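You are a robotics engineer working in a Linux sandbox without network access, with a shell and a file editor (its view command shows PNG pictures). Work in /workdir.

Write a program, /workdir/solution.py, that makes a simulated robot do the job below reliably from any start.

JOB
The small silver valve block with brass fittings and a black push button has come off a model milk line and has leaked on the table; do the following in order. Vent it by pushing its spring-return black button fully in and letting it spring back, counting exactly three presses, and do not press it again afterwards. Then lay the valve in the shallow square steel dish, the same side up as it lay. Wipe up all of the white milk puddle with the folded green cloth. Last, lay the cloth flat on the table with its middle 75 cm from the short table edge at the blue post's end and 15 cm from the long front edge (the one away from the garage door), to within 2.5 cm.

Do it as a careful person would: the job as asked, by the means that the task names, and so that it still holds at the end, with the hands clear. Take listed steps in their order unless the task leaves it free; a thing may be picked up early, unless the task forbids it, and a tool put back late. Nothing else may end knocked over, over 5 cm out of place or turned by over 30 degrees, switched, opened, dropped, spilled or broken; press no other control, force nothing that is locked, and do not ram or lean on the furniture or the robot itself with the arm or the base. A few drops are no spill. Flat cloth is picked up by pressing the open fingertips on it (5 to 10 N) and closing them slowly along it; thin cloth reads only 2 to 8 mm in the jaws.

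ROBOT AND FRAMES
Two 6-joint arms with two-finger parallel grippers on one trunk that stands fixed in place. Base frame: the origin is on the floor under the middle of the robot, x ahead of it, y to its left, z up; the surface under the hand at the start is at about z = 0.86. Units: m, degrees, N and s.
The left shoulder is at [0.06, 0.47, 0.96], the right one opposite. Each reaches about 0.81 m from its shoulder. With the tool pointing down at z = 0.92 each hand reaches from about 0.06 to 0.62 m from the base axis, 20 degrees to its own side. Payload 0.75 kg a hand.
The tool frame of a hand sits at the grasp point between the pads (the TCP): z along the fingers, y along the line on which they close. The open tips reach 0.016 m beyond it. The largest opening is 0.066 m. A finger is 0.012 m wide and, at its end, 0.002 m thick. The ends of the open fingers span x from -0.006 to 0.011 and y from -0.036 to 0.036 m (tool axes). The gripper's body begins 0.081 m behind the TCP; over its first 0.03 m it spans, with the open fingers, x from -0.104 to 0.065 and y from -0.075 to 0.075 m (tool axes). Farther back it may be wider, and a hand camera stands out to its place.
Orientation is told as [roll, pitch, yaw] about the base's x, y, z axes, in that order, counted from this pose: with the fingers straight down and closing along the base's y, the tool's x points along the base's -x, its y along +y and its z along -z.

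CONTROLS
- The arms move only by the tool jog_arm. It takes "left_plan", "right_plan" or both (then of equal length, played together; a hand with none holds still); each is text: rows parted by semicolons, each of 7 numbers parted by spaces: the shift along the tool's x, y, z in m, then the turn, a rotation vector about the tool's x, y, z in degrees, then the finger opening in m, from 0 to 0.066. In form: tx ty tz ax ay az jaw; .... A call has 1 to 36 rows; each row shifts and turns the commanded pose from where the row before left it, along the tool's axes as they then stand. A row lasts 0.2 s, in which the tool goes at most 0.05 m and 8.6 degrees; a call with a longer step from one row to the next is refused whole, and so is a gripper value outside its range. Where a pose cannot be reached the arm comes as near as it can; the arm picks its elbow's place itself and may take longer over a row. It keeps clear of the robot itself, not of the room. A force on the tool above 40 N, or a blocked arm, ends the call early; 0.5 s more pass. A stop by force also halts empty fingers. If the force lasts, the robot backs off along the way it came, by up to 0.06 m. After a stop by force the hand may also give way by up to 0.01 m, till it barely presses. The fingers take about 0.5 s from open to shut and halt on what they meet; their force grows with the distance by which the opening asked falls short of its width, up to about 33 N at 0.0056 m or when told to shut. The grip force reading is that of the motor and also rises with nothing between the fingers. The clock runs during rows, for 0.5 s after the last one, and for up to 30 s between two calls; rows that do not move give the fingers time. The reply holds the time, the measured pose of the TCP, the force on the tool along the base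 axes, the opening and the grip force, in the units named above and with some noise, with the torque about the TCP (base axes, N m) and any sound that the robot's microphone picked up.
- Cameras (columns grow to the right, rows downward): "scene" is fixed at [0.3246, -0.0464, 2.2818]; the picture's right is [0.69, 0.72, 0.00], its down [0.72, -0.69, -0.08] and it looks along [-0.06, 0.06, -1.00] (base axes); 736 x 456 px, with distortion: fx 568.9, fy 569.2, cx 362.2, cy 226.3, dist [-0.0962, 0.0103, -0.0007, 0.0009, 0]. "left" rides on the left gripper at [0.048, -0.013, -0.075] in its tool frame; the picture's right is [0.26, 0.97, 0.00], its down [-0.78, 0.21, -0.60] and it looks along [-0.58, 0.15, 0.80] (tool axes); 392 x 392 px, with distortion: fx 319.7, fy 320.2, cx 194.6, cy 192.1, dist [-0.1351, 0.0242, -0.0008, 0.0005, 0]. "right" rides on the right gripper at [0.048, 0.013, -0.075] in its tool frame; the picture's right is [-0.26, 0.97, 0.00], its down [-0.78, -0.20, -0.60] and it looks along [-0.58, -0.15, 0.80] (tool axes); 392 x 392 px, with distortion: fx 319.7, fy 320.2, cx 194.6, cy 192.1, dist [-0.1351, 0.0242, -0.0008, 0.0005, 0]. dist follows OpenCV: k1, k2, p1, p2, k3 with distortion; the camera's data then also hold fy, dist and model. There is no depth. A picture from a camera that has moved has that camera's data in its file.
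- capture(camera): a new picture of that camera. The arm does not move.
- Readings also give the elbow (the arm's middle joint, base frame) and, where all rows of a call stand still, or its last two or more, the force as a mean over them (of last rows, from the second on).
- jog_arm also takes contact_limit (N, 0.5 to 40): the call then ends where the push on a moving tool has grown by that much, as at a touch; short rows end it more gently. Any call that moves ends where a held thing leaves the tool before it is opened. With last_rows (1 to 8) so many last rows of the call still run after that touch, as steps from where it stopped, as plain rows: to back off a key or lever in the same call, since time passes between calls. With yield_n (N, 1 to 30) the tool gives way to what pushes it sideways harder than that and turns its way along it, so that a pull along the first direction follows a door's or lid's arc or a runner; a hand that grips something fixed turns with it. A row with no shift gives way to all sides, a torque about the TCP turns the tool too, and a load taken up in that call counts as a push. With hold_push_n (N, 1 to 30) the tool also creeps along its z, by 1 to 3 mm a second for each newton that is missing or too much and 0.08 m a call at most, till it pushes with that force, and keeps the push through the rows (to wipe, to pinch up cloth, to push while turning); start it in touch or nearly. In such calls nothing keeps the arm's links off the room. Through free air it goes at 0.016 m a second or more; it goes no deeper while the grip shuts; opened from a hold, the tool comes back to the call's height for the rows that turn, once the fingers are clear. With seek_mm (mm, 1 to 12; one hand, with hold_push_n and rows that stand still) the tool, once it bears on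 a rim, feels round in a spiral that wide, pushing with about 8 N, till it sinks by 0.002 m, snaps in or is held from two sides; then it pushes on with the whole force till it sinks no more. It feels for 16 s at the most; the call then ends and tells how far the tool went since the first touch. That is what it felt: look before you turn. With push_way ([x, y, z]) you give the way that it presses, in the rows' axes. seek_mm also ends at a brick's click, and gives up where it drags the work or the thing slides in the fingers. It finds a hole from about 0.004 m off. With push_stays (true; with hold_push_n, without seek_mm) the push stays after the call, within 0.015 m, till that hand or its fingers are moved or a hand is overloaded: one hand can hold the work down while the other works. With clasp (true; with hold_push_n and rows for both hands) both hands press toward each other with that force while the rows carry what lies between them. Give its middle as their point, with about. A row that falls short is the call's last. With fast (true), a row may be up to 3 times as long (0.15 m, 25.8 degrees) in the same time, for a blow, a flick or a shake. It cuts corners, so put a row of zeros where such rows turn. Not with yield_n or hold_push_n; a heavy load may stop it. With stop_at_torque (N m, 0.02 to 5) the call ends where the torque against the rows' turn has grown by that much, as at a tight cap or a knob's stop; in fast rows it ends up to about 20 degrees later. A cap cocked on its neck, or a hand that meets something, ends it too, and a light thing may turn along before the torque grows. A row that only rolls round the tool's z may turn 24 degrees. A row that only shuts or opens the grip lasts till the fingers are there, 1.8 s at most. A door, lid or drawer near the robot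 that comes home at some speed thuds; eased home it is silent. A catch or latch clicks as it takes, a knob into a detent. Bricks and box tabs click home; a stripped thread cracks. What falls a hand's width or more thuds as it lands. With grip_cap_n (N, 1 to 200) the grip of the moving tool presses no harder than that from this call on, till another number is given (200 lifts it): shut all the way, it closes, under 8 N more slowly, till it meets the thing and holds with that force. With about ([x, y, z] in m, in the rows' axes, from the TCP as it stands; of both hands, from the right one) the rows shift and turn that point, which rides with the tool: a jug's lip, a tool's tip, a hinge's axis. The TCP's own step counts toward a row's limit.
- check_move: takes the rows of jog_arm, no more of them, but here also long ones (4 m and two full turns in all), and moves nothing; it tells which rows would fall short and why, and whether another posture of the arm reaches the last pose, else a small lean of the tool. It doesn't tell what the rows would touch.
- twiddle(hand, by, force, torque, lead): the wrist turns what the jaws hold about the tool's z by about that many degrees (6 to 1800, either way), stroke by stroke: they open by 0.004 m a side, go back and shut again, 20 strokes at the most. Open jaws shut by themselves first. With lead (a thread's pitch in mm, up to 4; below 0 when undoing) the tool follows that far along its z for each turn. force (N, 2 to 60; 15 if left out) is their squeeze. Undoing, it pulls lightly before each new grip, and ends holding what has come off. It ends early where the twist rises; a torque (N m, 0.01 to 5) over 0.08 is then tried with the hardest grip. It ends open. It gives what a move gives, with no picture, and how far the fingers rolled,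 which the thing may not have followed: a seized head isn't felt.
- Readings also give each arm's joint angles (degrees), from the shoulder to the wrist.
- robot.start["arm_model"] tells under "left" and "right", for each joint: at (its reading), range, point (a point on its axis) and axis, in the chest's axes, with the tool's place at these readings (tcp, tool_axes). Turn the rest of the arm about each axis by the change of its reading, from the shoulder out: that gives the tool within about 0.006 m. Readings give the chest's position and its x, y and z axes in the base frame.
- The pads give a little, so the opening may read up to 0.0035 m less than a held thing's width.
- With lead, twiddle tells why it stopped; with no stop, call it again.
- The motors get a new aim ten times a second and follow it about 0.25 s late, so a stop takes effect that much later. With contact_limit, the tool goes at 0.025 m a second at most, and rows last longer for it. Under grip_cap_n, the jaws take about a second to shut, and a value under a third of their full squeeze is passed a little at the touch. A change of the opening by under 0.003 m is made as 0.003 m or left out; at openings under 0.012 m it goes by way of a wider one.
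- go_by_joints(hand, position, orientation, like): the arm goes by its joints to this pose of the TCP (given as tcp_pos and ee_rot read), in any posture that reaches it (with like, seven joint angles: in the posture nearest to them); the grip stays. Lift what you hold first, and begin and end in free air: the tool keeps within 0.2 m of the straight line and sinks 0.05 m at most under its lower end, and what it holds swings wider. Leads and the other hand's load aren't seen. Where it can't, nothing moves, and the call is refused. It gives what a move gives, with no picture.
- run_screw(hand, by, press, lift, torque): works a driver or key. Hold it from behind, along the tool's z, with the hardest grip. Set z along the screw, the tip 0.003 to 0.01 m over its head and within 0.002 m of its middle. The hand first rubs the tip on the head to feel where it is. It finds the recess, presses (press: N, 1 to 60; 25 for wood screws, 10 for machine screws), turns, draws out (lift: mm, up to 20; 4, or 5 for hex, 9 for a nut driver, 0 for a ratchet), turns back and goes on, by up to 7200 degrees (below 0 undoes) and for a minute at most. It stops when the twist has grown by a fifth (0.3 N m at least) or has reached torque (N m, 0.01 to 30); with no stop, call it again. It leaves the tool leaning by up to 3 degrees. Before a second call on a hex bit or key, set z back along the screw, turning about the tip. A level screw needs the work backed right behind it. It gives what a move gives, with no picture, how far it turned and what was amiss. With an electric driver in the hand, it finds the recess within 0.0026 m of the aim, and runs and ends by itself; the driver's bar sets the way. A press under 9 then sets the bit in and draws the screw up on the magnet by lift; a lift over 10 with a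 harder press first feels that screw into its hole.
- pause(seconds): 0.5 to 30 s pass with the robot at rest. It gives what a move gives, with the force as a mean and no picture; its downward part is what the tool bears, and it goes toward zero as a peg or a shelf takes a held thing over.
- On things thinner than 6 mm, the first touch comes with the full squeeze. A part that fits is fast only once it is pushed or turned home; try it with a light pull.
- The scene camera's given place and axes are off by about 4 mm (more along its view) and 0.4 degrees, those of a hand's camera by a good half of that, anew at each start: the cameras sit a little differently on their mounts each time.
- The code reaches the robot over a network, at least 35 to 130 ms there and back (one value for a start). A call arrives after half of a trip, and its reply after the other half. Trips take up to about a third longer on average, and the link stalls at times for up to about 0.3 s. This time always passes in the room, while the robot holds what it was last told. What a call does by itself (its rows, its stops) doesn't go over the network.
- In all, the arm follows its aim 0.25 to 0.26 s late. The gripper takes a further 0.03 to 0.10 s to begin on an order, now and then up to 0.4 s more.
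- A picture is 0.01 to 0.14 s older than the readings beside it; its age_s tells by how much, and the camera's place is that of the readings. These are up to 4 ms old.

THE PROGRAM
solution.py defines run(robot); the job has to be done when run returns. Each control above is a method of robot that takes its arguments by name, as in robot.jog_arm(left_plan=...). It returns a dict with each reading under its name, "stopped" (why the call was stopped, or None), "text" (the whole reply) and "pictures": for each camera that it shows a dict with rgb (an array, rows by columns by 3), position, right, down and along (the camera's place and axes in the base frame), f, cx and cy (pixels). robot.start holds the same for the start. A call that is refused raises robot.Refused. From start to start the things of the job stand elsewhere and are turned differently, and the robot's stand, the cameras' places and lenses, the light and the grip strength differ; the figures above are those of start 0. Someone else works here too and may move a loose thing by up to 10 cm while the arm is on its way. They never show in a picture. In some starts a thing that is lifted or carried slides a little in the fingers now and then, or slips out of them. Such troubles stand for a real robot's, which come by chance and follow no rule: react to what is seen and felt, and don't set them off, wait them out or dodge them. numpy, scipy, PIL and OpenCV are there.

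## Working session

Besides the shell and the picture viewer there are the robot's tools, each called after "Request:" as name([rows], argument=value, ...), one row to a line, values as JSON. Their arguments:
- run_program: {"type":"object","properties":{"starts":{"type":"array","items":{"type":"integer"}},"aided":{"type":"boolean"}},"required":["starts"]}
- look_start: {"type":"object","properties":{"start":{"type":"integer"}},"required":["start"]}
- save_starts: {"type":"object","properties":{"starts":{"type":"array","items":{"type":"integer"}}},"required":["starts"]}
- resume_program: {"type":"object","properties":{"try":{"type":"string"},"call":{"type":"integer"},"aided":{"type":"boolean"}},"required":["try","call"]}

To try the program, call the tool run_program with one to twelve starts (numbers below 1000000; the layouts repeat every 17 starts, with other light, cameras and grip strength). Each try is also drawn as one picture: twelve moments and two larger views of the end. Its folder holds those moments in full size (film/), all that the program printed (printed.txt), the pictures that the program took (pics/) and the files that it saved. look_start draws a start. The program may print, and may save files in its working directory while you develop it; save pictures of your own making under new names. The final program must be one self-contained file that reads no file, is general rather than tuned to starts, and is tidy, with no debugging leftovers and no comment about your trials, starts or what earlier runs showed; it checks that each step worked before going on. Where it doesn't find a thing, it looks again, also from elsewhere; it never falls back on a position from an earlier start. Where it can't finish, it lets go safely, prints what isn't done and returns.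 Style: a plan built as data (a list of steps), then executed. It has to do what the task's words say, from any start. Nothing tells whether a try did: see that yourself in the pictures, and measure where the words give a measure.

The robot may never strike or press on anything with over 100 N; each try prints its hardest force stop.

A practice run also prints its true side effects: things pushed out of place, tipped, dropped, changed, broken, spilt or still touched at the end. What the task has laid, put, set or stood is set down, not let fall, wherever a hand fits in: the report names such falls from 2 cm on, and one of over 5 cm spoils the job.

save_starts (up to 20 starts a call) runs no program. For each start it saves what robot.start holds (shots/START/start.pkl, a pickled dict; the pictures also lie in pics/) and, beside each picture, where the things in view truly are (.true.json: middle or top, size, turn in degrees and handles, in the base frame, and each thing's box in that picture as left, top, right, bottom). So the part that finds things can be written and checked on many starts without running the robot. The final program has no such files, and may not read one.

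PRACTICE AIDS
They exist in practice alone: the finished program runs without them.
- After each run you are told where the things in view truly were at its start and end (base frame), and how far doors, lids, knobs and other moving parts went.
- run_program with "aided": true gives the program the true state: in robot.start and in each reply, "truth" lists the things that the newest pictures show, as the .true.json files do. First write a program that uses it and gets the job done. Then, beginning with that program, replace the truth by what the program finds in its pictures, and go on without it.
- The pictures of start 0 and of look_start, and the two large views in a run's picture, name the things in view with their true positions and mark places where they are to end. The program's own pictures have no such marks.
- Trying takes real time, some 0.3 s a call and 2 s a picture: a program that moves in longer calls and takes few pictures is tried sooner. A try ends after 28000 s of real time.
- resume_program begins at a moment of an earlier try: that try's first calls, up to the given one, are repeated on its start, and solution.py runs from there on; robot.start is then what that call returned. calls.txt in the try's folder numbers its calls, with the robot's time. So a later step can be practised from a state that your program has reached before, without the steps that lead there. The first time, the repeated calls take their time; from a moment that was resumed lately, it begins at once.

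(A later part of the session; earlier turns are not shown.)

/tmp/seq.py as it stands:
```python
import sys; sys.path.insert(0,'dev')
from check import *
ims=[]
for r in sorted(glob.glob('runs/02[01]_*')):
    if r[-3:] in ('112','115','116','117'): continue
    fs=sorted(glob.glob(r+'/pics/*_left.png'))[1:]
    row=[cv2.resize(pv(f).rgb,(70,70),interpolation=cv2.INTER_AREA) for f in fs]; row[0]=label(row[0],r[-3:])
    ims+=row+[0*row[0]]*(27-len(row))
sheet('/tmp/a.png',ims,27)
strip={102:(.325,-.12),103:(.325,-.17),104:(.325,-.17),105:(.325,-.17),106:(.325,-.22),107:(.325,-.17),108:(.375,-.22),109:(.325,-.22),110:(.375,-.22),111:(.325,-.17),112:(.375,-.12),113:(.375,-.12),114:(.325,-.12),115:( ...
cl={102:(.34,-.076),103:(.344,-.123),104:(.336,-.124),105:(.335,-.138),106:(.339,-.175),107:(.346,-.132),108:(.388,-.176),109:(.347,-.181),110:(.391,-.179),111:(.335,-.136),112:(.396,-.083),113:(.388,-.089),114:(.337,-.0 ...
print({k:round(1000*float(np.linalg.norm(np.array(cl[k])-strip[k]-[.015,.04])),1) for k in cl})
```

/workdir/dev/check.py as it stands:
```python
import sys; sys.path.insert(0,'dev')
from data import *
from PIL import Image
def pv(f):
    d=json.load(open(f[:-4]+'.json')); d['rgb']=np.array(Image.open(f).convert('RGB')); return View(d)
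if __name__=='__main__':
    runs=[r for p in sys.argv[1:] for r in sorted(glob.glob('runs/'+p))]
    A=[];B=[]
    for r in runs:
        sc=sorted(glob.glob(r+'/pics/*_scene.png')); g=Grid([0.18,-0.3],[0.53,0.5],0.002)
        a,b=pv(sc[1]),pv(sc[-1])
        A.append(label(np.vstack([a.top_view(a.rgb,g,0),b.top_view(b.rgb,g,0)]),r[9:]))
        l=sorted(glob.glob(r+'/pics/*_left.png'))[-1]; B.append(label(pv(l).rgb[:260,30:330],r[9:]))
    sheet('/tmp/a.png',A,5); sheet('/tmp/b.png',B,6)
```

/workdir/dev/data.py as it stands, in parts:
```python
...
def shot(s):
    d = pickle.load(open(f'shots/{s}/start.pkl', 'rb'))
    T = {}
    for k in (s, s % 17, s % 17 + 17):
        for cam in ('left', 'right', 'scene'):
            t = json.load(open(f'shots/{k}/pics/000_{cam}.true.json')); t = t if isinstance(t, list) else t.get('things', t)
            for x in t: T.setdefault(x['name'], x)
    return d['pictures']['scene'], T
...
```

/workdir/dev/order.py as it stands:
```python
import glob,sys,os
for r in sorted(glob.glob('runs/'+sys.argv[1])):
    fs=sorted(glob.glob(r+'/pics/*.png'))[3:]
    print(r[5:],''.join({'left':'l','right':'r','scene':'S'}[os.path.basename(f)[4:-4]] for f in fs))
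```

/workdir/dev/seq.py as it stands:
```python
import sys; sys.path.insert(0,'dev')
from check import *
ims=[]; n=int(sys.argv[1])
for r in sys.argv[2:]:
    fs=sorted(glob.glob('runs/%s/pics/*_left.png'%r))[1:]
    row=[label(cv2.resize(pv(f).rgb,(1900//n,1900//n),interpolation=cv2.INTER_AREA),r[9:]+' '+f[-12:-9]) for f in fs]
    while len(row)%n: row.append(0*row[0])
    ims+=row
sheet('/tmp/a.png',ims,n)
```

Request:
run_program(starts=[178,179,180,181,182,183,184,185,186,187,188,189])

```text
start 178: the program ran to its end; ended at 263 s after 158 calls; force stops 0; side effects: none; picture: runs/063_start178/film.png
truly, at the start (base frame, m): black valve button middle [0.415, 0.174, 0.876], slid to -0.0 (shut 0.0, open 0.004); push-button air valve middle [0.401, 0.141, 0.874], turned 164.0 degrees; weigh dish top [0.401, 0.341, 0.864], turned 60.0 degrees; folded cleaning cloth middle [0.378, -0.241, 0.87], turned 18.0 degrees; table front strip top [0.375, -0.22, 0.86], turned -90.0 degrees; square weighing dish middle [0.401, 0.341, 0.866], turned 60.0 degrees; steel spur gear middle [0.575, -0.355, 0.874], turned -90.0 degrees; bearing inner ring middle [0.671, 0.213, 0.892], turned to 0.0 degrees (shut 0.0, open 360.0); black pillow block bearing middle [0.673, 0.213, 0.893], turned -90.0 degrees; set-screw shaft collar middle [0.55, -0.43, 0.867], turned -90.0 degrees; dark v-belt sheave middle [0.654, 0.352, 0.872], turned -90.0 degrees; scrubbing brush middle [0.665, -0.365, 0.877], turned -8.0 degrees
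truly, at the end (base frame, m): black valve button middle [0.371, 0.328, 0.88], slid to -0.0 (shut 0.0, open 0.004); push-button air valve middle [0.407, 0.329, 0.878], turned -81.0 degrees; weigh dish top [0.401, 0.341, 0.864], turned 60.0 degrees; folded cleaning cloth middle [0.389, -0.186, 0.87], turned 8.0 degrees; table front strip top [0.375, -0.22, 0.86], turned -90.0 degrees
truly, parts that move: black valve button slides from 0 (shut) to 4 (open) mm: -0 at the start, -0 to 4 on the way, -0 at the end; bearing inner ring turns from 0 (shut) to 360 (open) degrees: 0 at the start, 0 to 0 on the way, 0 at the end; grease gun nozzle slides from 0 (shut) to 14 (open) mm: -0 at the start, -0 to -0 on the way, -0 at the end
Done: look over the table.
Done: press the button three times.
Done: lay the valve in the dish.
Done: wipe up the milk.
Done: lay the cloth in its place.
Done: leave the button alone but for the three presses.

start 179: the program ran to its end; ended at 302 s after 196 calls; force stops 0; side effects: none; picture: runs/063_start179/film.png
truly, at the start (base frame, m): black valve button middle [0.306, -0.004, 0.876], slid to -0.0 (shut 0.0, open 0.004); push-button air valve middle [0.271, 0.004, 0.874], turned 85.0 degrees; weigh dish top [0.412, 0.341, 0.864], turned 73.0 degrees; folded cleaning cloth middle [0.322, -0.22, 0.87], turned 50.0 degrees; table front strip top [0.325, -0.17, 0.86], turned -90.0 degrees; steel spur gear middle [0.525, -0.305, 0.874], turned -90.0 degrees; set-screw shaft collar middle [0.5, -0.38, 0.867], turned -90.0 degrees; square weighing dish middle [0.412, 0.341, 0.866], turned 73.0 degrees; scrubbing brush middle [0.615, -0.315, 0.877], turned -8.0 degrees; push-type grease gun middle [0.622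, -0.405, 0.879], turned 2.0 degrees; bearing inner ring middle [0.621, 0.263, 0.892], turned to 0.0 degrees (shut 0.0, open 360.0); black pillow block bearing middle [0.623, 0.263, 0.893], turned -90.0 degrees; tin with rust-guard oil middle [0.515, -0.495, 0.882], turned -90.0 degrees
truly, at the end (base frame, m): black valve button middle [0.434, 0.307, 0.88], slid to -0.0 (shut 0.0, open 0.004); push-button air valve middle [0.422, 0.34, 0.878], turned 27.0 degrees; weigh dish top [0.412, 0.341, 0.864], turned 73.0 degrees; folded cleaning cloth middle [0.342, -0.134, 0.87], turned 54.0 degrees; table front strip top [0.325, -0.17, 0.86], turned -90.0 degrees
truly, parts that move: black valve button slides from 0 (shut) to 4 (open) mm: -0 at the start, -0 to 4 on the way, -0 at the end; bearing inner ring turns from 0 (shut) to 360 (open) degrees: 0 at the start, 0 to 0 on the way, 0 at the end; long puller jaw turns from -4 (shut) to 45 (open) degrees: -0 at the start, -0 to -0 on the way, -0 at the end; short puller jaw turns from -4 (shut) to 45 (open) degrees: -0 at the start, -0 to -0 on the way, -0 at the end
Done: look over the table.
Done: press the button three times.
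Done: lay the valve in the dish.
Done: wipe up the milk.
Done: lay the cloth in its place.
Done: leave the button alone but for the three presses.

start 180: the program ran to its end; ended at 362 s after 236 calls; force stops 0; side effects: none; picture: runs/063_start180/film.png
truly, at the start (base frame, m): black valve button middle [0.323, 0.152, 0.876], slid to -0.0 (shut 0.0, open 0.004); push-button air valve middle [0.289, 0.164, 0.874], turned 77.0 degrees; weigh dish top [0.392, 0.393, 0.864], turned -48.0 degrees; folded cleaning cloth middle [0.401, -0.241, 0.87], turned 90.0 degrees; table front strip top [0.375, -0.12, 0.86], turned -90.0 degrees; square weighing dish middle [0.392, 0.393, 0.866], turned -48.0 degrees; bearing inner ring middle [0.671, 0.313, 0.892], turned to 0.0 degrees (shut 0.0, open 360.0); black pillow block bearing middle [0.673, 0.313, 0.893], turned -90.0 degrees; steel spur gear middle [0.575, -0.255, 0.874], turned -90.0 degrees; dark v-belt sheave middle [0.655, 0.452, 0.872], turned -90.0 degrees; set-screw shaft collar middle [0.55, -0.33, 0.867], turned -90.0 degrees
truly, at the end (base frame, m): black valve button middle [0.44, 0.392, 0.88], slid to -0.0 (shut 0.0, open 0.004); push-button air valve middle [0.405, 0.399, 0.878], turned 88.0 degrees; weigh dish top [0.392, 0.393, 0.864], turned -48.0 degrees; folded cleaning cloth middle [0.398, -0.076, 0.87], turned 90.0 degrees; table front strip top [0.375, -0.12, 0.86], turned -90.0 degrees
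truly, parts that move: black valve button slides from 0 (shut) to 4 (open) mm: -0 at the start, -0 to 4 on the way, -0 at the end; bearing inner ring turns from 0 (shut) to 360 (open) degrees: 0 at the start, 0 to 0 on the way, 0 at the end; long puller jaw turns from -4 (shut) to 45 (open) degrees: -0 at the start, -0 to -0 on the way, -0 at the end; short puller jaw turns from -4 (shut) to 45 (open) degrees: -0 at the start, -0 to -0 on the way, -0 at the end; grease gun nozzle slides from 0 (shut) to 14 (open) mm: -0 at the start, -0 to -0 on the way, -0 at the end
Done: look over the table.
Done: press the button three times.
Done: lay the valve in the dish.
Done: wipe up the milk.
Done: lay the cloth in its place.
Done: leave the button alone but for the three presses.

start 181: the program ran to its end; ended at 285 s after 171 calls; force stops 0; side effects: none; picture: runs/063_start181/film.png
truly, at the start (base frame, m): black valve button middle [0.394, 0.149, 0.876], slid to -0.0 (shut 0.0, open 0.004); push-button air valve middle [0.386, 0.184, 0.874], turned 20.0 degrees; weigh dish top [0.381, 0.324, 0.864], turned 143.0 degrees; folded cleaning cloth middle [0.337, -0.139, 0.87], turned -63.0 degrees; table front strip top [0.375, -0.12, 0.86], turned -90.0 degrees; square weighing dish middle [0.381, 0.324, 0.866], turned 143.0 degrees; steel spur gear middle [0.575, -0.255, 0.874], turned -90.0 degrees; set-screw shaft collar middle [0.55, -0.33, 0.867], turned -90.0 degrees; bearing inner ring middle [0.671, 0.313, 0.892], turned to 0.0 degrees (shut 0.0, open 360.0); black pillow block bearing middle [0.673, 0.313, 0.893], turned -90.0 degrees
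truly, at the end (base frame, m): black valve button middle [0.416, 0.332, 0.88], slid to -0.0 (shut 0.0, open 0.004); push-button air valve middle [0.381, 0.331, 0.878], turned 99.0 degrees; weigh dish top [0.375, 0.325, 0.864], turned 143.0 degrees; folded cleaning cloth middle [0.389, -0.075, 0.87], turned -75.0 degrees; table front strip top [0.375, -0.12, 0.86], turned -90.0 degrees
truly, parts that move: black valve button slides from 0 (shut) to 4 (open) mm: -0 at the start, -0 to 4 on the way, -0 at the end; bearing inner ring turns from 0 (shut) to 360 (open) degrees: 0 at the start, 0 to 0 on the way, 0 at the end; long puller jaw turns from -4 (shut) to 45 (open) degrees: -0 at the start, -0 to -0 on the way, -0 at the end; short puller jaw turns from -4 (shut) to 45 (open) degrees: -0 at the start, -0 to -0 on the way, -0 at the end
Done: look over the table.
Done: press the button three times.
Done: lay the valve in the dish.
Done: wipe up the milk.
Done: lay the cloth in its place.
Done: leave the button alone but for the three presses.

start 182: the program ran to its end; ended at 319 s after 184 calls; force stops 0; side effects: none; picture: runs/063_start182/film.png
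truly, at the start (base frame, m): black valve button middle [0.261, 0.129, 0.876], slid to -0.0 (shut 0.0, open 0.004); push-button air valve middle [0.225, 0.136, 0.874], turned 88.0 degrees; weigh dish top [0.315, 0.311, 0.864], turned 26.0 degrees; folded cleaning cloth middle [0.326, -0.266, 0.87], turned 171.0 degrees; table front strip top [0.325, -0.12, 0.86], turned -90.0 degrees; square weighing dish middle [0.315, 0.311, 0.866], turned 26.0 degrees; steel spur gear middle [0.525, -0.255, 0.874], turned -90.0 degrees; set-screw shaft collar middle [0.5, -0.33, 0.867], turned -90.0 degrees; scrubbing brush middle [0.615, -0.265, 0.877], turned -8.0 degrees; bearing inner ring middle [0.621, 0.313, 0.892], turned to 0.0 degrees (shut 0.0, open 360.0); push-type grease gun middle [0.622, -0.355, 0.879], turned 2.0 degrees; black pillow block bearing middle [0.623, 0.313, 0.893], turned -90.0 degrees; tin with rust-guard oil middle [0.515, -0.445, 0.882], turned -90.0 degrees; stainless tank lid middle [0.75, 0.018, 0.891], turned -90.0 degrees
truly, at the end (base frame, m): black valve button middle [0.352, 0.298, 0.88], slid to -0.0 (shut 0.0, open 0.004); push-button air valve middle [0.319, 0.313, 0.878], turned 73.0 degrees; weigh dish top [0.315, 0.311, 0.864], turned 26.0 degrees; folded cleaning cloth middle [0.343, -0.086, 0.87], turned 178.0 degrees; table front strip top [0.325, -0.12, 0.86], turned -90.0 degrees
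truly, parts that move: black valve button slides from 0 (shut) to 4 (open) mm: -0 at the start, -0 to 4 on the way, -0 at the end; bearing inner ring turns from 0 (shut) to 360 (open) degrees: 0 at the start, 0 to 0 on the way, 0 at the end; grease gun nozzle slides from 0 (shut) to 14 (open) mm: -0 at the start, -0 to -0 on the way, -0 at the end
Done: look over the table.
Done: press the button three times.
Done: lay the valve in the dish.
Done: wipe up the milk.
Done: lay the cloth in its place.
Done: leave the button alone but for the three presses.

start 183: the program ran to its end; ended at 373 s after 238 calls; force stops 0; side effects: none; picture: runs/063_start183/film.png
truly, at the start (base frame, m): black valve button middle [0.321, -0.004, 0.876], slid to -0.0 (shut 0.0, open 0.004); push-button air valve middle [0.291, 0.015, 0.874], turned 66.0 degrees; weigh dish top [0.407, 0.222, 0.864], turned -128.0 degrees; folded cleaning cloth middle [0.321, -0.206, 0.87], turned -61.0 degrees; table front strip top [0.375, -0.17, 0.86], turned -90.0 degrees; square weighing dish middle [0.407, 0.222, 0.866], turned -128.0 degrees; steel spur gear middle [0.575, -0.305, 0.874], turned -90.0 degrees; set-screw shaft collar middle [0.55, -0.38, 0.867], turned -90.0 degrees; scrubbing brush middle [0.665, -0.315, 0.877], turned -8.0 degrees; tin with rust-guard oil middle [0.565, -0.495, 0.882], turned -90.0 degrees; push-type grease gun middle [0.672, -0.405, 0.879], turned 2.0 degrees
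truly, at the end (base frame, m): black valve button middle [0.413, 0.17, 0.88], slid to -0.0 (shut 0.0, open 0.004); push-button air valve middle [0.417, 0.205, 0.878], turned 3.0 degrees; weigh dish top [0.407, 0.219, 0.864], turned -127.0 degrees; folded cleaning cloth middle [0.392, -0.133, 0.87], turned -88.0 degrees; table front strip top [0.375, -0.17, 0.86], turned -90.0 degrees
truly, parts that move: black valve button slides from 0 (shut) to 4 (open) mm: -0 at the start, -0 to 4 on the way, -0 at the end; bearing inner ring turns from 0 (shut) to 360 (open) degrees: 0 at the start, 0 to 0 on the way, 0 at the end; long puller jaw turns from -4 (shut) to 45 (open) degrees: -0 at the start, -0 to -0 on the way, -0 at the end; short puller jaw turns from -4 (shut) to 45 (open) degrees: -0 at the start, -0 to -0 on the way, -0 at the end
Done: look over the table.
Done: press the button three times.
Done: lay the valve in the dish.
Done: wipe up the milk.
Done: lay the cloth in its place.
Done: leave the button alone but for the three presses.

start 184: the program ran to its end; ended at 285 s after 181 calls; force stops 0; side effects: none; picture: runs/063_start184/film.png
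truly, at the start (base frame, m): black valve button middle [0.262, 0.052, 0.876], slid to -0.0 (shut 0.0, open 0.004); push-button air valve middle [0.234, 0.074, 0.874], turned 60.0 degrees; weigh dish top [0.25, 0.221, 0.864], turned 0.0 degrees; folded cleaning cloth middle [0.325, -0.217, 0.87], turned 162.0 degrees; table front strip top [0.325, -0.17, 0.86], turned -90.0 degrees; square weighing dish middle [0.25, 0.221, 0.866], turned 0.0 degrees; steel spur gear middle [0.525, -0.305, 0.874], turned -90.0 degrees; set-screw shaft collar middle [0.5, -0.38, 0.867], turned -90.0 degrees; bearing inner ring middle [0.621, 0.263, 0.892], turned to 0.0 degrees (shut 0.0, open 360.0); scrubbing brush middle [0.615, -0.315, 0.877], turned -8.0 degrees; black pillow block bearing middle [0.623, 0.263, 0.893], turned -90.0 degrees
truly, at the end (base frame, m): black valve button middle [0.283, 0.192, 0.88], slid to -0.0 (shut 0.0, open 0.004); push-button air valve middle [0.261, 0.22, 0.878], turned 46.0 degrees; weigh dish top [0.25, 0.221, 0.864], turned 0.0 degrees; folded cleaning cloth middle [0.345, -0.12, 0.87], turned 174.0 degrees; table front strip top [0.325, -0.17, 0.86], turned -90.0 degrees
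truly, parts that move: black valve button slides from 0 (shut) to 4 (open) mm: -0 at the start, -0 to 4 on the way, -0 at the end; bearing inner ring turns from 0 (shut) to 360 (open) degrees: 0 at the start, 0 to 0 on the way, 0 at the end; grease gun nozzle slides from 0 (shut) to 14 (open) mm: -0 at the start, -0 to -0 on the way, -0 at the end
Done: look over the table.
Done: press the button three times.
Done: lay the valve in the dish.
Done: wipe up the milk.
Done: lay the cloth in its place.
Done: leave the button alone but for the three presses.

start 185: the program ran to its end; ended at 370 s after 243 calls; force stops 0; side effects: none; picture: runs/063_start185/film.png
truly, at the start (base frame, m): black valve button middle [0.388, 0.064, 0.876], slid to -0.0 (shut 0.0, open 0.004); push-button air valve middle [0.424, 0.058, 0.874], turned -92.0 degrees; weigh dish top [0.272, 0.247, 0.864], turned 4.0 degrees; folded cleaning cloth middle [0.317, -0.254, 0.87], turned 80.0 degrees; table front strip top [0.325, -0.22, 0.86], turned -90.0 degrees; square weighing dish middle [0.272, 0.247, 0.866], turned 4.0 degrees; steel spur gear middle [0.525, -0.355, 0.874], turned -90.0 degrees; set-screw shaft collar middle [0.5, -0.43, 0.867], turned -90.0 degrees; bearing inner ring middle [0.621, 0.213, 0.892], turned to 0.0 degrees (shut 0.0, open 360.0); scrubbing brush middle [0.615, -0.365, 0.877], turned -8.0 degrees; black pillow block bearing middle [0.623, 0.213, 0.893], turned -90.0 degrees
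truly, at the end (base frame, m): black valve button middle [0.245, 0.266, 0.88], slid to -0.0 (shut 0.0, open 0.004); push-button air valve middle [0.267, 0.237, 0.878], turned -134.0 degrees; weigh dish top [0.272, 0.247, 0.864], turned 4.0 degrees; folded cleaning cloth middle [0.34, -0.18, 0.87], turned 89.0 degrees; table front strip top [0.325, -0.22, 0.86], turned -90.0 degrees
truly, parts that move: black valve button slides from 0 (shut) to 4 (open) mm: -0 at the start, -0 to 4 on the way, -0 at the end; bearing inner ring turns from 0 (shut) to 360 (open) degrees: 0 at the start, 0 to 0 on the way, 0 at the end; short puller jaw turns from -4 (shut) to 45 (open) degrees: -0 at the start, -0 to -0 on the way, -0 at the end; long puller jaw turns from -4 (shut) to 45 (open) degrees: -0 at the start, -0 to -0 on the way, -0 at the end
Done: look over the table.
Done: press the button three times.
Done: lay the valve in the dish.
Done: wipe up the milk.
Done: lay the cloth in its place.
Done: leave the button alone but for the three presses.

start 186: the program ran to its end; ended at 285 s after 168 calls; force stops 0; side effects: none; picture: runs/063_start186/film.png
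truly, at the start (base frame, m): black valve button middle [0.431, 0.052, 0.876], slid to -0.0 (shut 0.0, open 0.004); push-button air valve middle [0.402, 0.072, 0.874], turned 64.0 degrees; weigh dish top [0.323, 0.228, 0.864], turned 29.0 degrees; folded cleaning cloth middle [0.402, -0.273, 0.87], turned 177.0 degrees; table front strip top [0.375, -0.22, 0.86], turned -90.0 degrees; square weighing dish middle [0.323, 0.228, 0.866], turned 29.0 degrees; steel spur gear middle [0.575, -0.355, 0.874], turned -90.0 degrees; set-screw shaft collar middle [0.55, -0.43, 0.867], turned -90.0 degrees; scrubbing brush middle [0.665, -0.365, 0.877], turned -8.0 degrees; push-type grease gun middle [0.671, -0.455, 0.879], turned 2.0 degrees; tin with rust-guard oil middle [0.565, -0.545, 0.882], turned -90.0 degrees
truly, at the end (base frame, m): black valve button middle [0.362, 0.22, 0.88], slid to -0.0 (shut 0.0, open 0.004); push-button air valve middle [0.329, 0.234, 0.878], turned 75.0 degrees; weigh dish top [0.323, 0.228, 0.864], turned 29.0 degrees; folded cleaning cloth middle [0.392, -0.18, 0.87], turned -179.0 degrees; table front strip top [0.375, -0.22, 0.86], turned -90.0 degrees
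truly, parts that move: black valve button slides from 0 (shut) to 4 (open) mm: -0 at the start, -0 to 4 on the way, -0 at the end; bearing inner ring turns from 0 (shut) to 360 (open) degrees: 0 at the start, 0 to 0 on the way, 0 at the end; long puller jaw turns from -4 (shut) to 45 (open) degrees: -0 at the start, -0 to -0 on the way, -0 at the end; short puller jaw turns from -4 (shut) to 45 (open) degrees: -0 at the start, -0 to -0 on the way, -0 at the end; grease gun nozzle slides from 0 (shut) to 14 (open) mm: -0 at the start, -0 to -0 on the way, -0 at the end
Done: look over the table.
Done: press the button three times.
Done: lay the valve in the dish.
Done: wipe up the milk.
Done: lay the cloth in its place.
Done: leave the button alone but for the three presses.

start 187: the program ran to its end; ended at 292 s after 175 calls; force stops 0; side effects: none; picture: runs/063_start187/film.png
truly, at the start (base frame, m): black valve button middle [0.335, 0.151, 0.876], slid to -0.0 (shut 0.0, open 0.004); push-button air valve middle [0.299, 0.153, 0.874], turned 96.0 degrees; weigh dish top [0.375, 0.425, 0.864], turned -12.0 degrees; folded cleaning cloth middle [0.31, -0.215, 0.87], turned -33.0 degrees; table front strip top [0.325, -0.12, 0.86], turned -90.0 degrees; square weighing dish middle [0.375, 0.425, 0.866], turned -12.0 degrees; steel spur gear middle [0.525, -0.255, 0.874], turned -90.0 degrees; bearing inner ring middle [0.621, 0.313, 0.892], turned to 0.0 degrees (shut 0.0, open 360.0); black pillow block bearing middle [0.623, 0.313, 0.893], turned -90.0 degrees; set-screw shaft collar middle [0.5, -0.33, 0.867], turned -90.0 degrees; dark v-belt sheave middle [0.604, 0.452, 0.872], turned -90.0 degrees; scrubbing brush middle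 [0.615, -0.265, 0.877], turned -8.0 degrees
truly, at the end (base frame, m): black valve button middle [0.42, 0.447, 0.88], slid to -0.0 (shut 0.0, open 0.004); push-button air valve middle [0.387, 0.433, 0.878], turned 121.0 degrees; weigh dish top [0.375, 0.425, 0.864], turned -12.0 degrees; folded cleaning cloth middle [0.341, -0.085, 0.87], turned -8.0 degrees; table front strip top [0.325, -0.12, 0.86], turned -90.0 degrees; job card middle [0.32, -0.985, 0.86], turned -87.0 degrees
truly, parts that move: black valve button slides from 0 (shut) to 4 (open) mm: -0 at the start, -0 to 4 on the way, -0 at the end; bearing inner ring turns from 0 (shut) to 360 (open) degrees: 0 at the start, 0 to 0 on the way, 0 at the end; long puller jaw turns from -4 (shut) to 45 (open) degrees: -0 at the start, -0 to -0 on the way, -0 at the end; short puller jaw turns from -4 (shut) to 45 (open) degrees: -0 at the start, -0 to -0 on the way, -0 at the end; grease gun nozzle slides from 0 (shut) to 14 (open) mm: -0 at the start, -0 to -0 on the way, -0 at the end
Done: look over the table.
Done: press the button three times.
Done: lay the valve in the dish.
Done: wipe up the milk.
Done: lay the cloth in its place.
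Done: leave the button alone but for the three presses.

start 188: the program ran to its end; ended at 287 s after 165 calls; force stops 0; side effects: none; picture: runs/063_start188/film.png
truly, at the start (base frame, m): black valve button middle [0.325, 0.094, 0.876], slid to -0.0 (shut 0.0, open 0.004); push-button air valve middle [0.291, 0.106, 0.874], turned 79.0 degrees; weigh dish top [0.245, 0.276, 0.864], turned 5.0 degrees; folded cleaning cloth middle [0.317, -0.261, 0.87], turned -78.0 degrees; table front strip top [0.325, -0.17, 0.86], turned -90.0 degrees; square weighing dish middle [0.245, 0.276, 0.866], turned 5.0 degrees; steel spur gear middle [0.525, -0.305, 0.874], turned -90.0 degrees; bearing inner ring middle [0.621, 0.263, 0.892], turned to 0.0 degrees (shut 0.0, open 360.0); black pillow block bearing middle [0.623, 0.263, 0.893], turned -90.0 degrees; set-screw shaft collar middle [0.5, -0.38, 0.867], turned -90.0 degrees; dark v-belt sheave middle [0.604, 0.402, 0.872], turned -90.0 degrees; scrubbing brush middle [0.615, -0.315, 0.877], turned -8.0 degrees
truly, at the end (base frame, m): black valve button middle [0.278, 0.248, 0.88], slid to -0.0 (shut 0.0, open 0.004); push-button air valve middle [0.255, 0.275, 0.878], turned 48.0 degrees; weigh dish top [0.245, 0.276, 0.864], turned 5.0 degrees; folded cleaning cloth middle [0.345, -0.129, 0.87], turned -90.0 degrees; table front strip top [0.325, -0.17, 0.86], turned -90.0 degrees
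truly, parts that move: black valve button slides from 0 (shut) to 4 (open) mm: -0 at the start, -0 to 4 on the way, -0 at the end; bearing inner ring turns from 0 (shut) to 360 (open) degrees: 0 at the start, 0 to 0 on the way, 0 at the end; grease gun nozzle slides from 0 (shut) to 14 (open) mm: -0 at the start, -0 to -0 on the way, -0 at the end
Done: look over the table.
Done: press the button three times.
Done: lay the valve in the dish.
Done: wipe up the milk.
Done: lay the cloth in its place.
Done: leave the button alone but for the three presses.

start 189: the program ran to its end; ended at 317 s after 203 calls; force stops 0; side effects: none; picture: runs/063_start189/film.png
truly, at the start (base frame, m): black valve button middle [0.356, 0.156, 0.876], slid to -0.0 (shut 0.0, open 0.004); push-button air valve middle [0.386, 0.138, 0.874], turned -114.0 degrees; weigh dish top [0.349, 0.378, 0.864], turned 97.0 degrees; folded cleaning cloth middle [0.272, -0.272, 0.87], turned -49.0 degrees; table front strip top [0.325, -0.17, 0.86], turned -90.0 degrees; square weighing dish middle [0.349, 0.378, 0.866], turned 97.0 degrees; bearing inner ring middle [0.621, 0.263, 0.892], turned to 0.0 degrees (shut 0.0, open 360.0); black pillow block bearing middle [0.623, 0.263, 0.893], turned -90.0 degrees; steel spur gear middle [0.525, -0.305, 0.874], turned -90.0 degrees; dark v-belt sheave middle [0.605, 0.402, 0.872], turned -90.0 degrees; set-screw shaft collar middle [0.5, -0.38, 0.867], turned -90.0 degrees
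truly, at the end (base frame, m): black valve button middle [0.318, 0.399, 0.88], slid to -0.0 (shut 0.0, open 0.004); push-button air valve middle [0.343, 0.373, 0.878], turned -128.0 degrees; weigh dish top [0.349, 0.378, 0.864], turned 97.0 degrees; folded cleaning cloth middle [0.334, -0.135, 0.87], turned -83.0 degrees; table front strip top [0.325, -0.17, 0.86], turned -90.0 degrees
truly, parts that move: black valve button slides from 0 (shut) to 4 (open) mm: -0 at the start, -0 to 4 on the way, -0 at the end; bearing inner ring turns from 0 (shut) to 360 (open) degrees: 0 at the start, 0 to 0 on the way, 0 at the end; short puller jaw turns from -4 (shut) to 45 (open) degrees: -0 at the start, -0 to -0 on the way, -0 at the end; long puller jaw turns from -4 (shut) to 45 (open) degrees: -0 at the start, -0 to -0 on the way, -0 at the end; puller forcing screw turns from 0 (shut) to 6912 (open) degrees: 1440 at the start, 1440 to 1440 on the way, 1440 at the end; grease gun nozzle slides from 0 (shut) to 14 (open) mm: -0 at the start, -0 to -0 on the way, -0 at the end
Done: look over the table.
Done: press the button three times.
Done: lay the valve in the dish.
Done: wipe up the milk.
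Done: lay the cloth in its place.
Done: leave the button alone but for the three presses.
```

```bash
cd /workdir && python3 dev/order.py '063_*'; python3 dev/seq.py 18 063_start179 063_start180 063_start182 063_start183 063_start184 063_start185 063_start189; cp /tmp/a.png /tmp/s.png; python3 dev/check.py '063_*'; md5sum solution.py dev/solution_v6.py runs/063_start189/solution.py
```

```text
063_start178 SllllllllllllllllllllSrSrSrS
063_start179 SllllllllllllllllllllllllllSrSrSrS
063_start180 SllllllllllllllllllllllllllllllllSrSrSrS
063_start181 SllllllllllllllllllllllSrSrSrS
063_start182 SllllllllllllllllllllllllSrSrSrS
063_start183 SlllllllllllllllllllllllllllllllllSrSrSrS
063_start184 SlllllllllllllllllllllllllSrSrSrS
063_start185 SllllllllllllllllllllllllllllllllSrSrSrS
063_start186 SllllllllllllllllllllllSrSrSrS
063_start187 SlllllllllllllllllllllllllllSrSrSrS
063_start188 SllllllllllllllllllllllSrSrSrS
063_start189 SllllllllllllllllllllllllllSrSrrSrSrS
a6dbe1d4399ef479e403fed8c2fbc49d  solution.py
a6dbe1d4399ef479e403fed8c2fbc49d  dev/solution_v6.py
a6dbe1d4399ef479e403fed8c2fbc49d  runs/063_start189/solution.py
```

View /tmp/a.png

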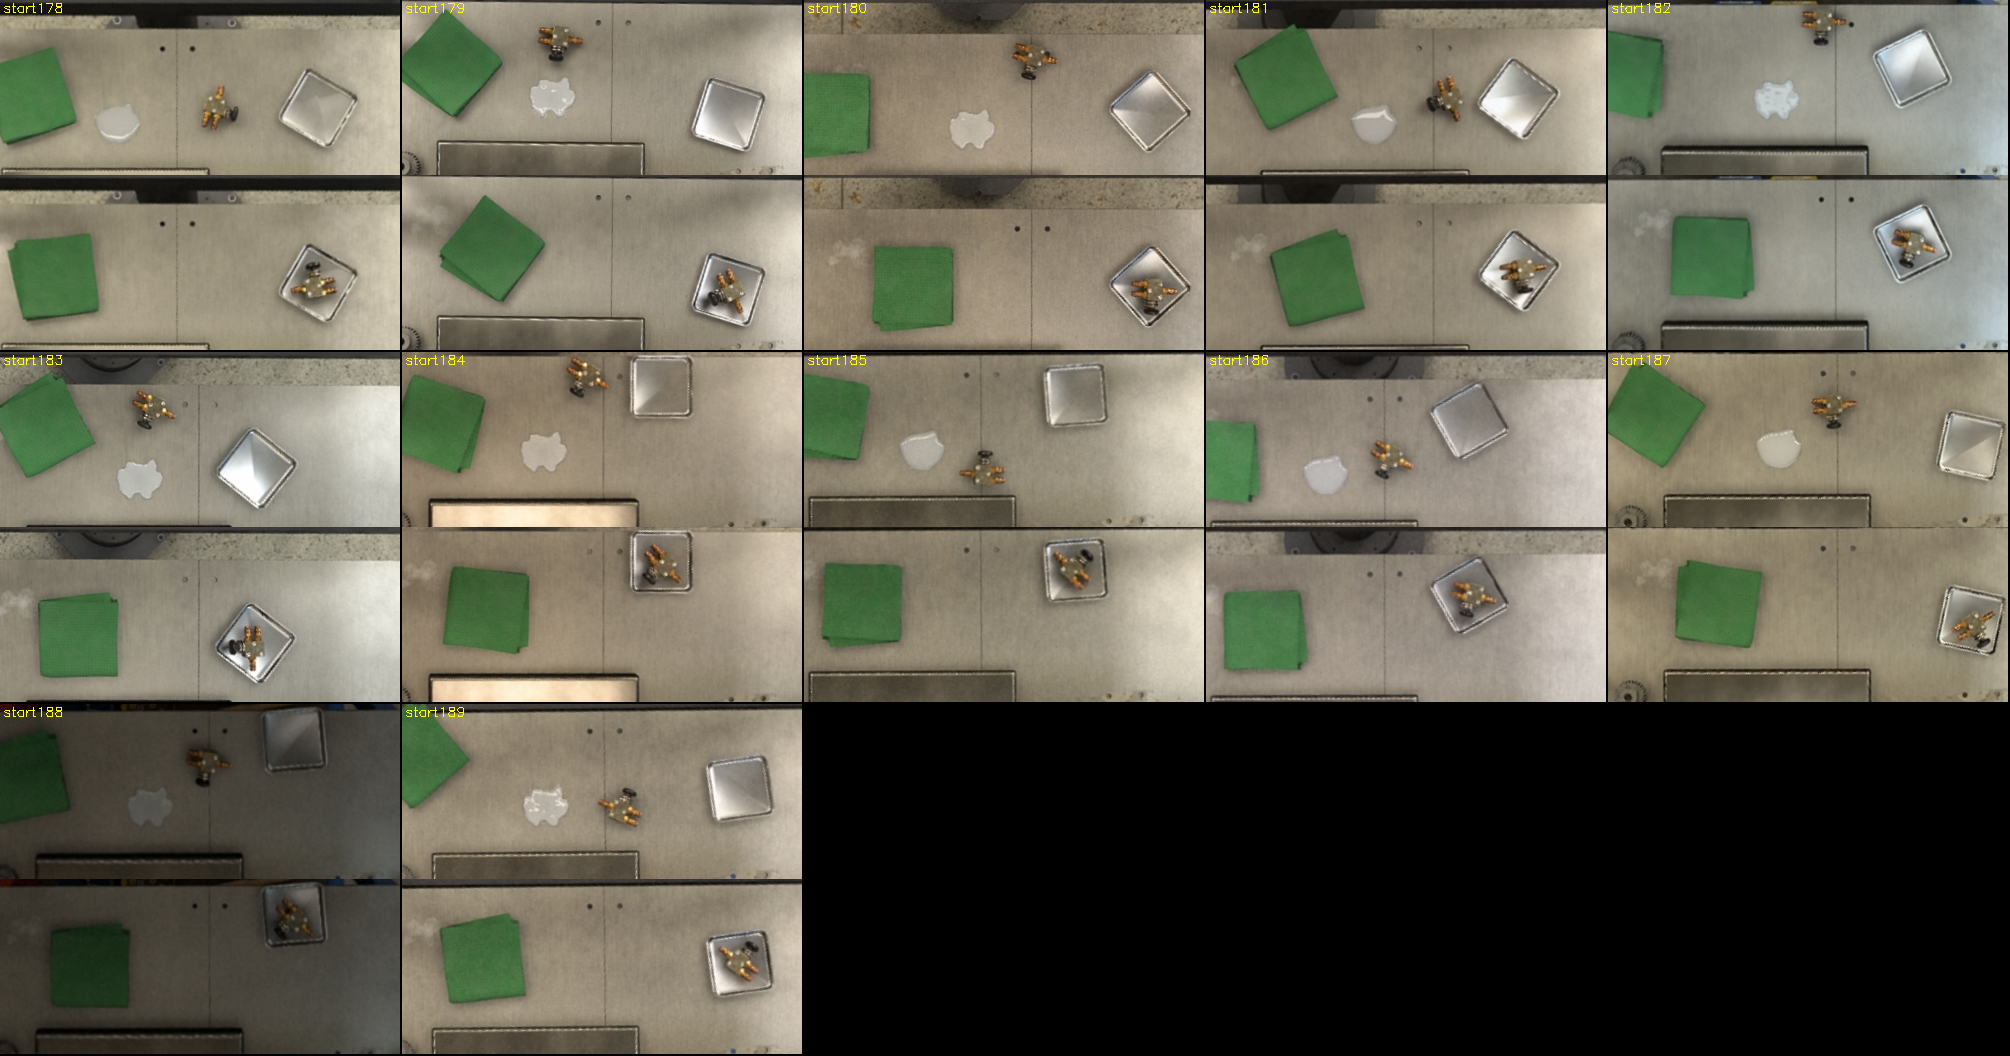

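View /tmp/b.png

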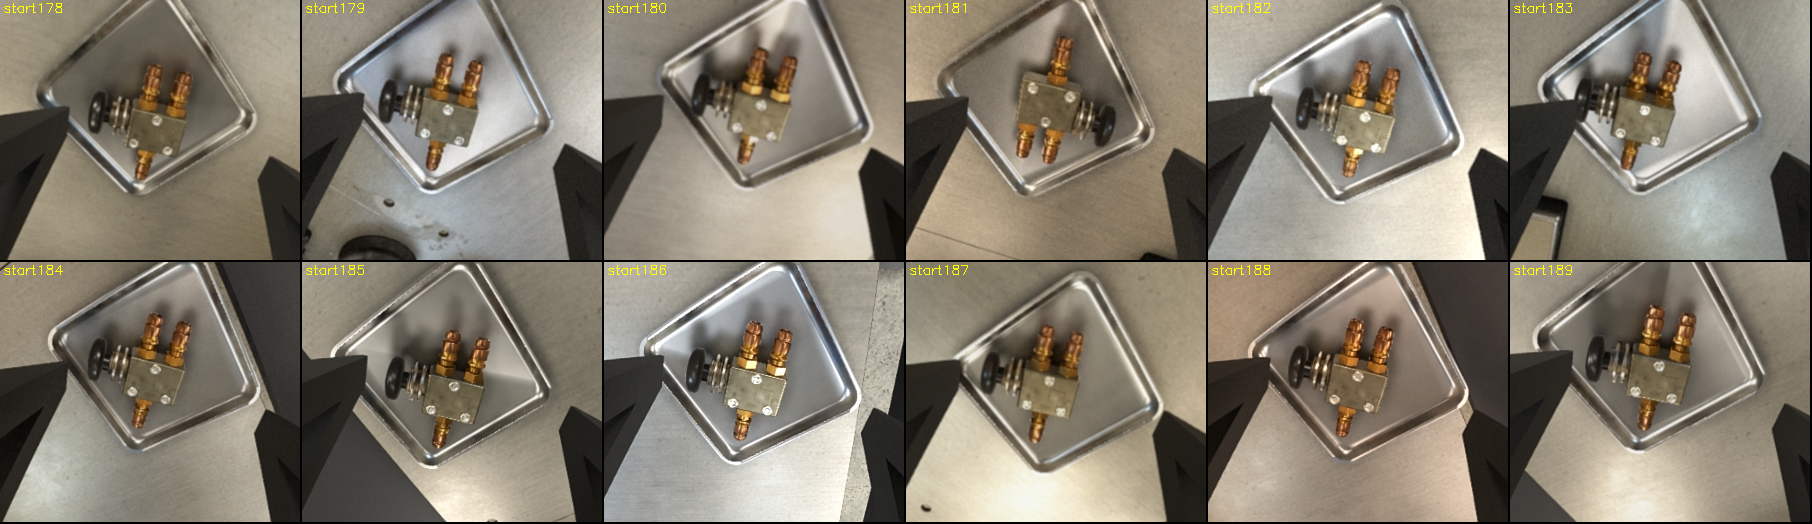

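View /tmp/s.png

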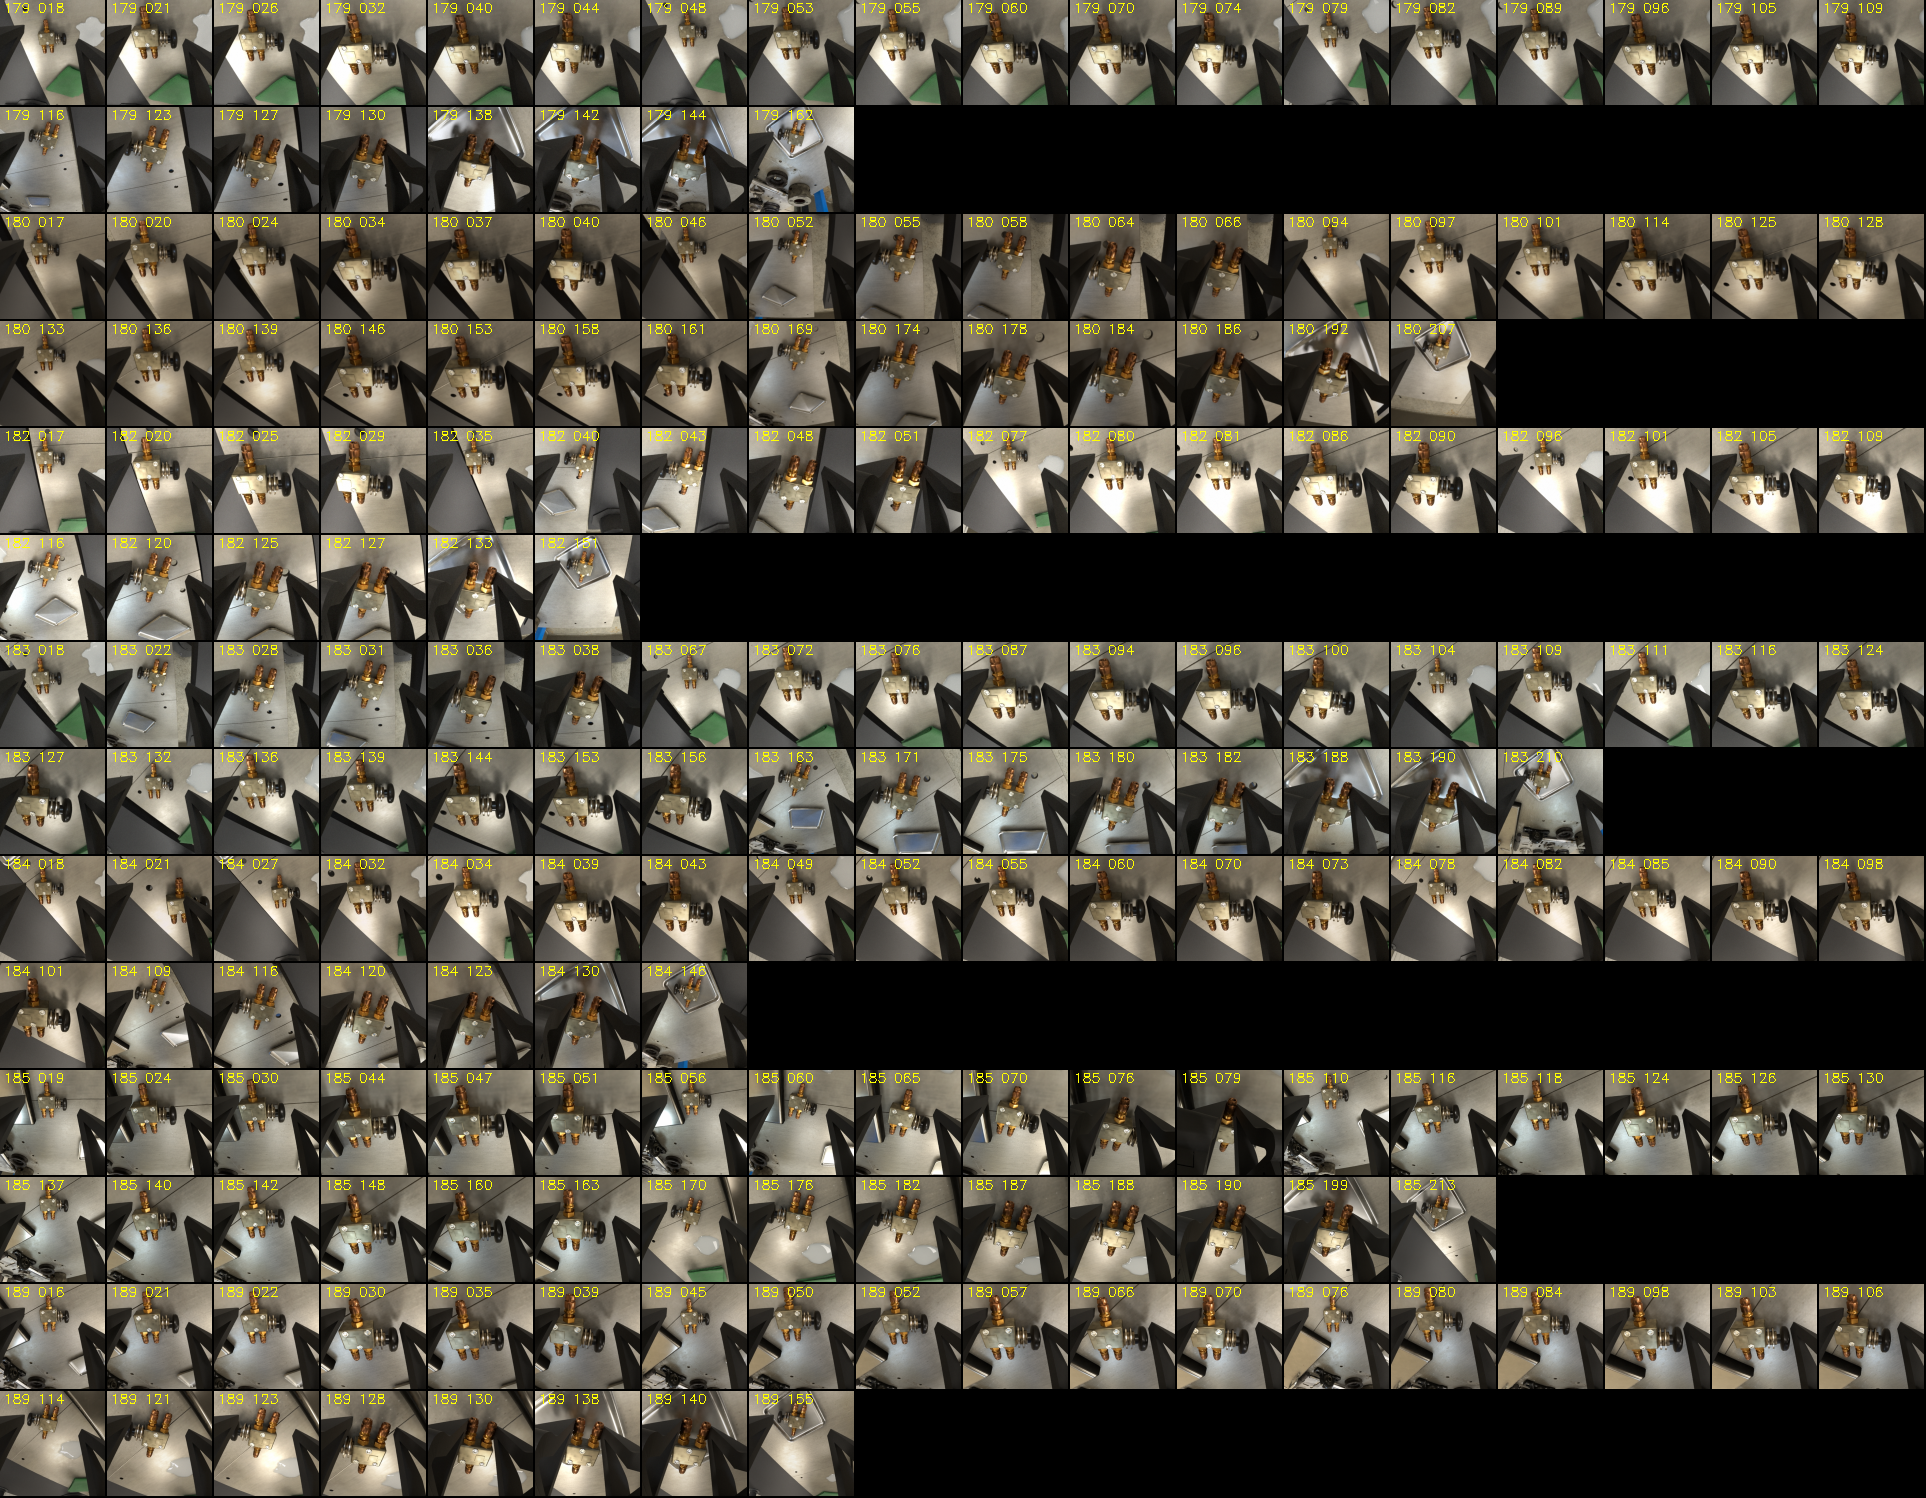

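```bash
cd /workdir && python3 dev/seq.py 14 063_start178 063_start181 063_start186 063_start187 063_start188; python3 - <<'E'
import sys; sys.path.insert(0,'dev')
from data import *
print(shot(0)[1]['table front strip'])
E
```

```text
{'name': 'table front strip', 'top': [0.325, -0.12, 0.86], 'size': [1.5, 0.25], 'yaw': -90.0}
```

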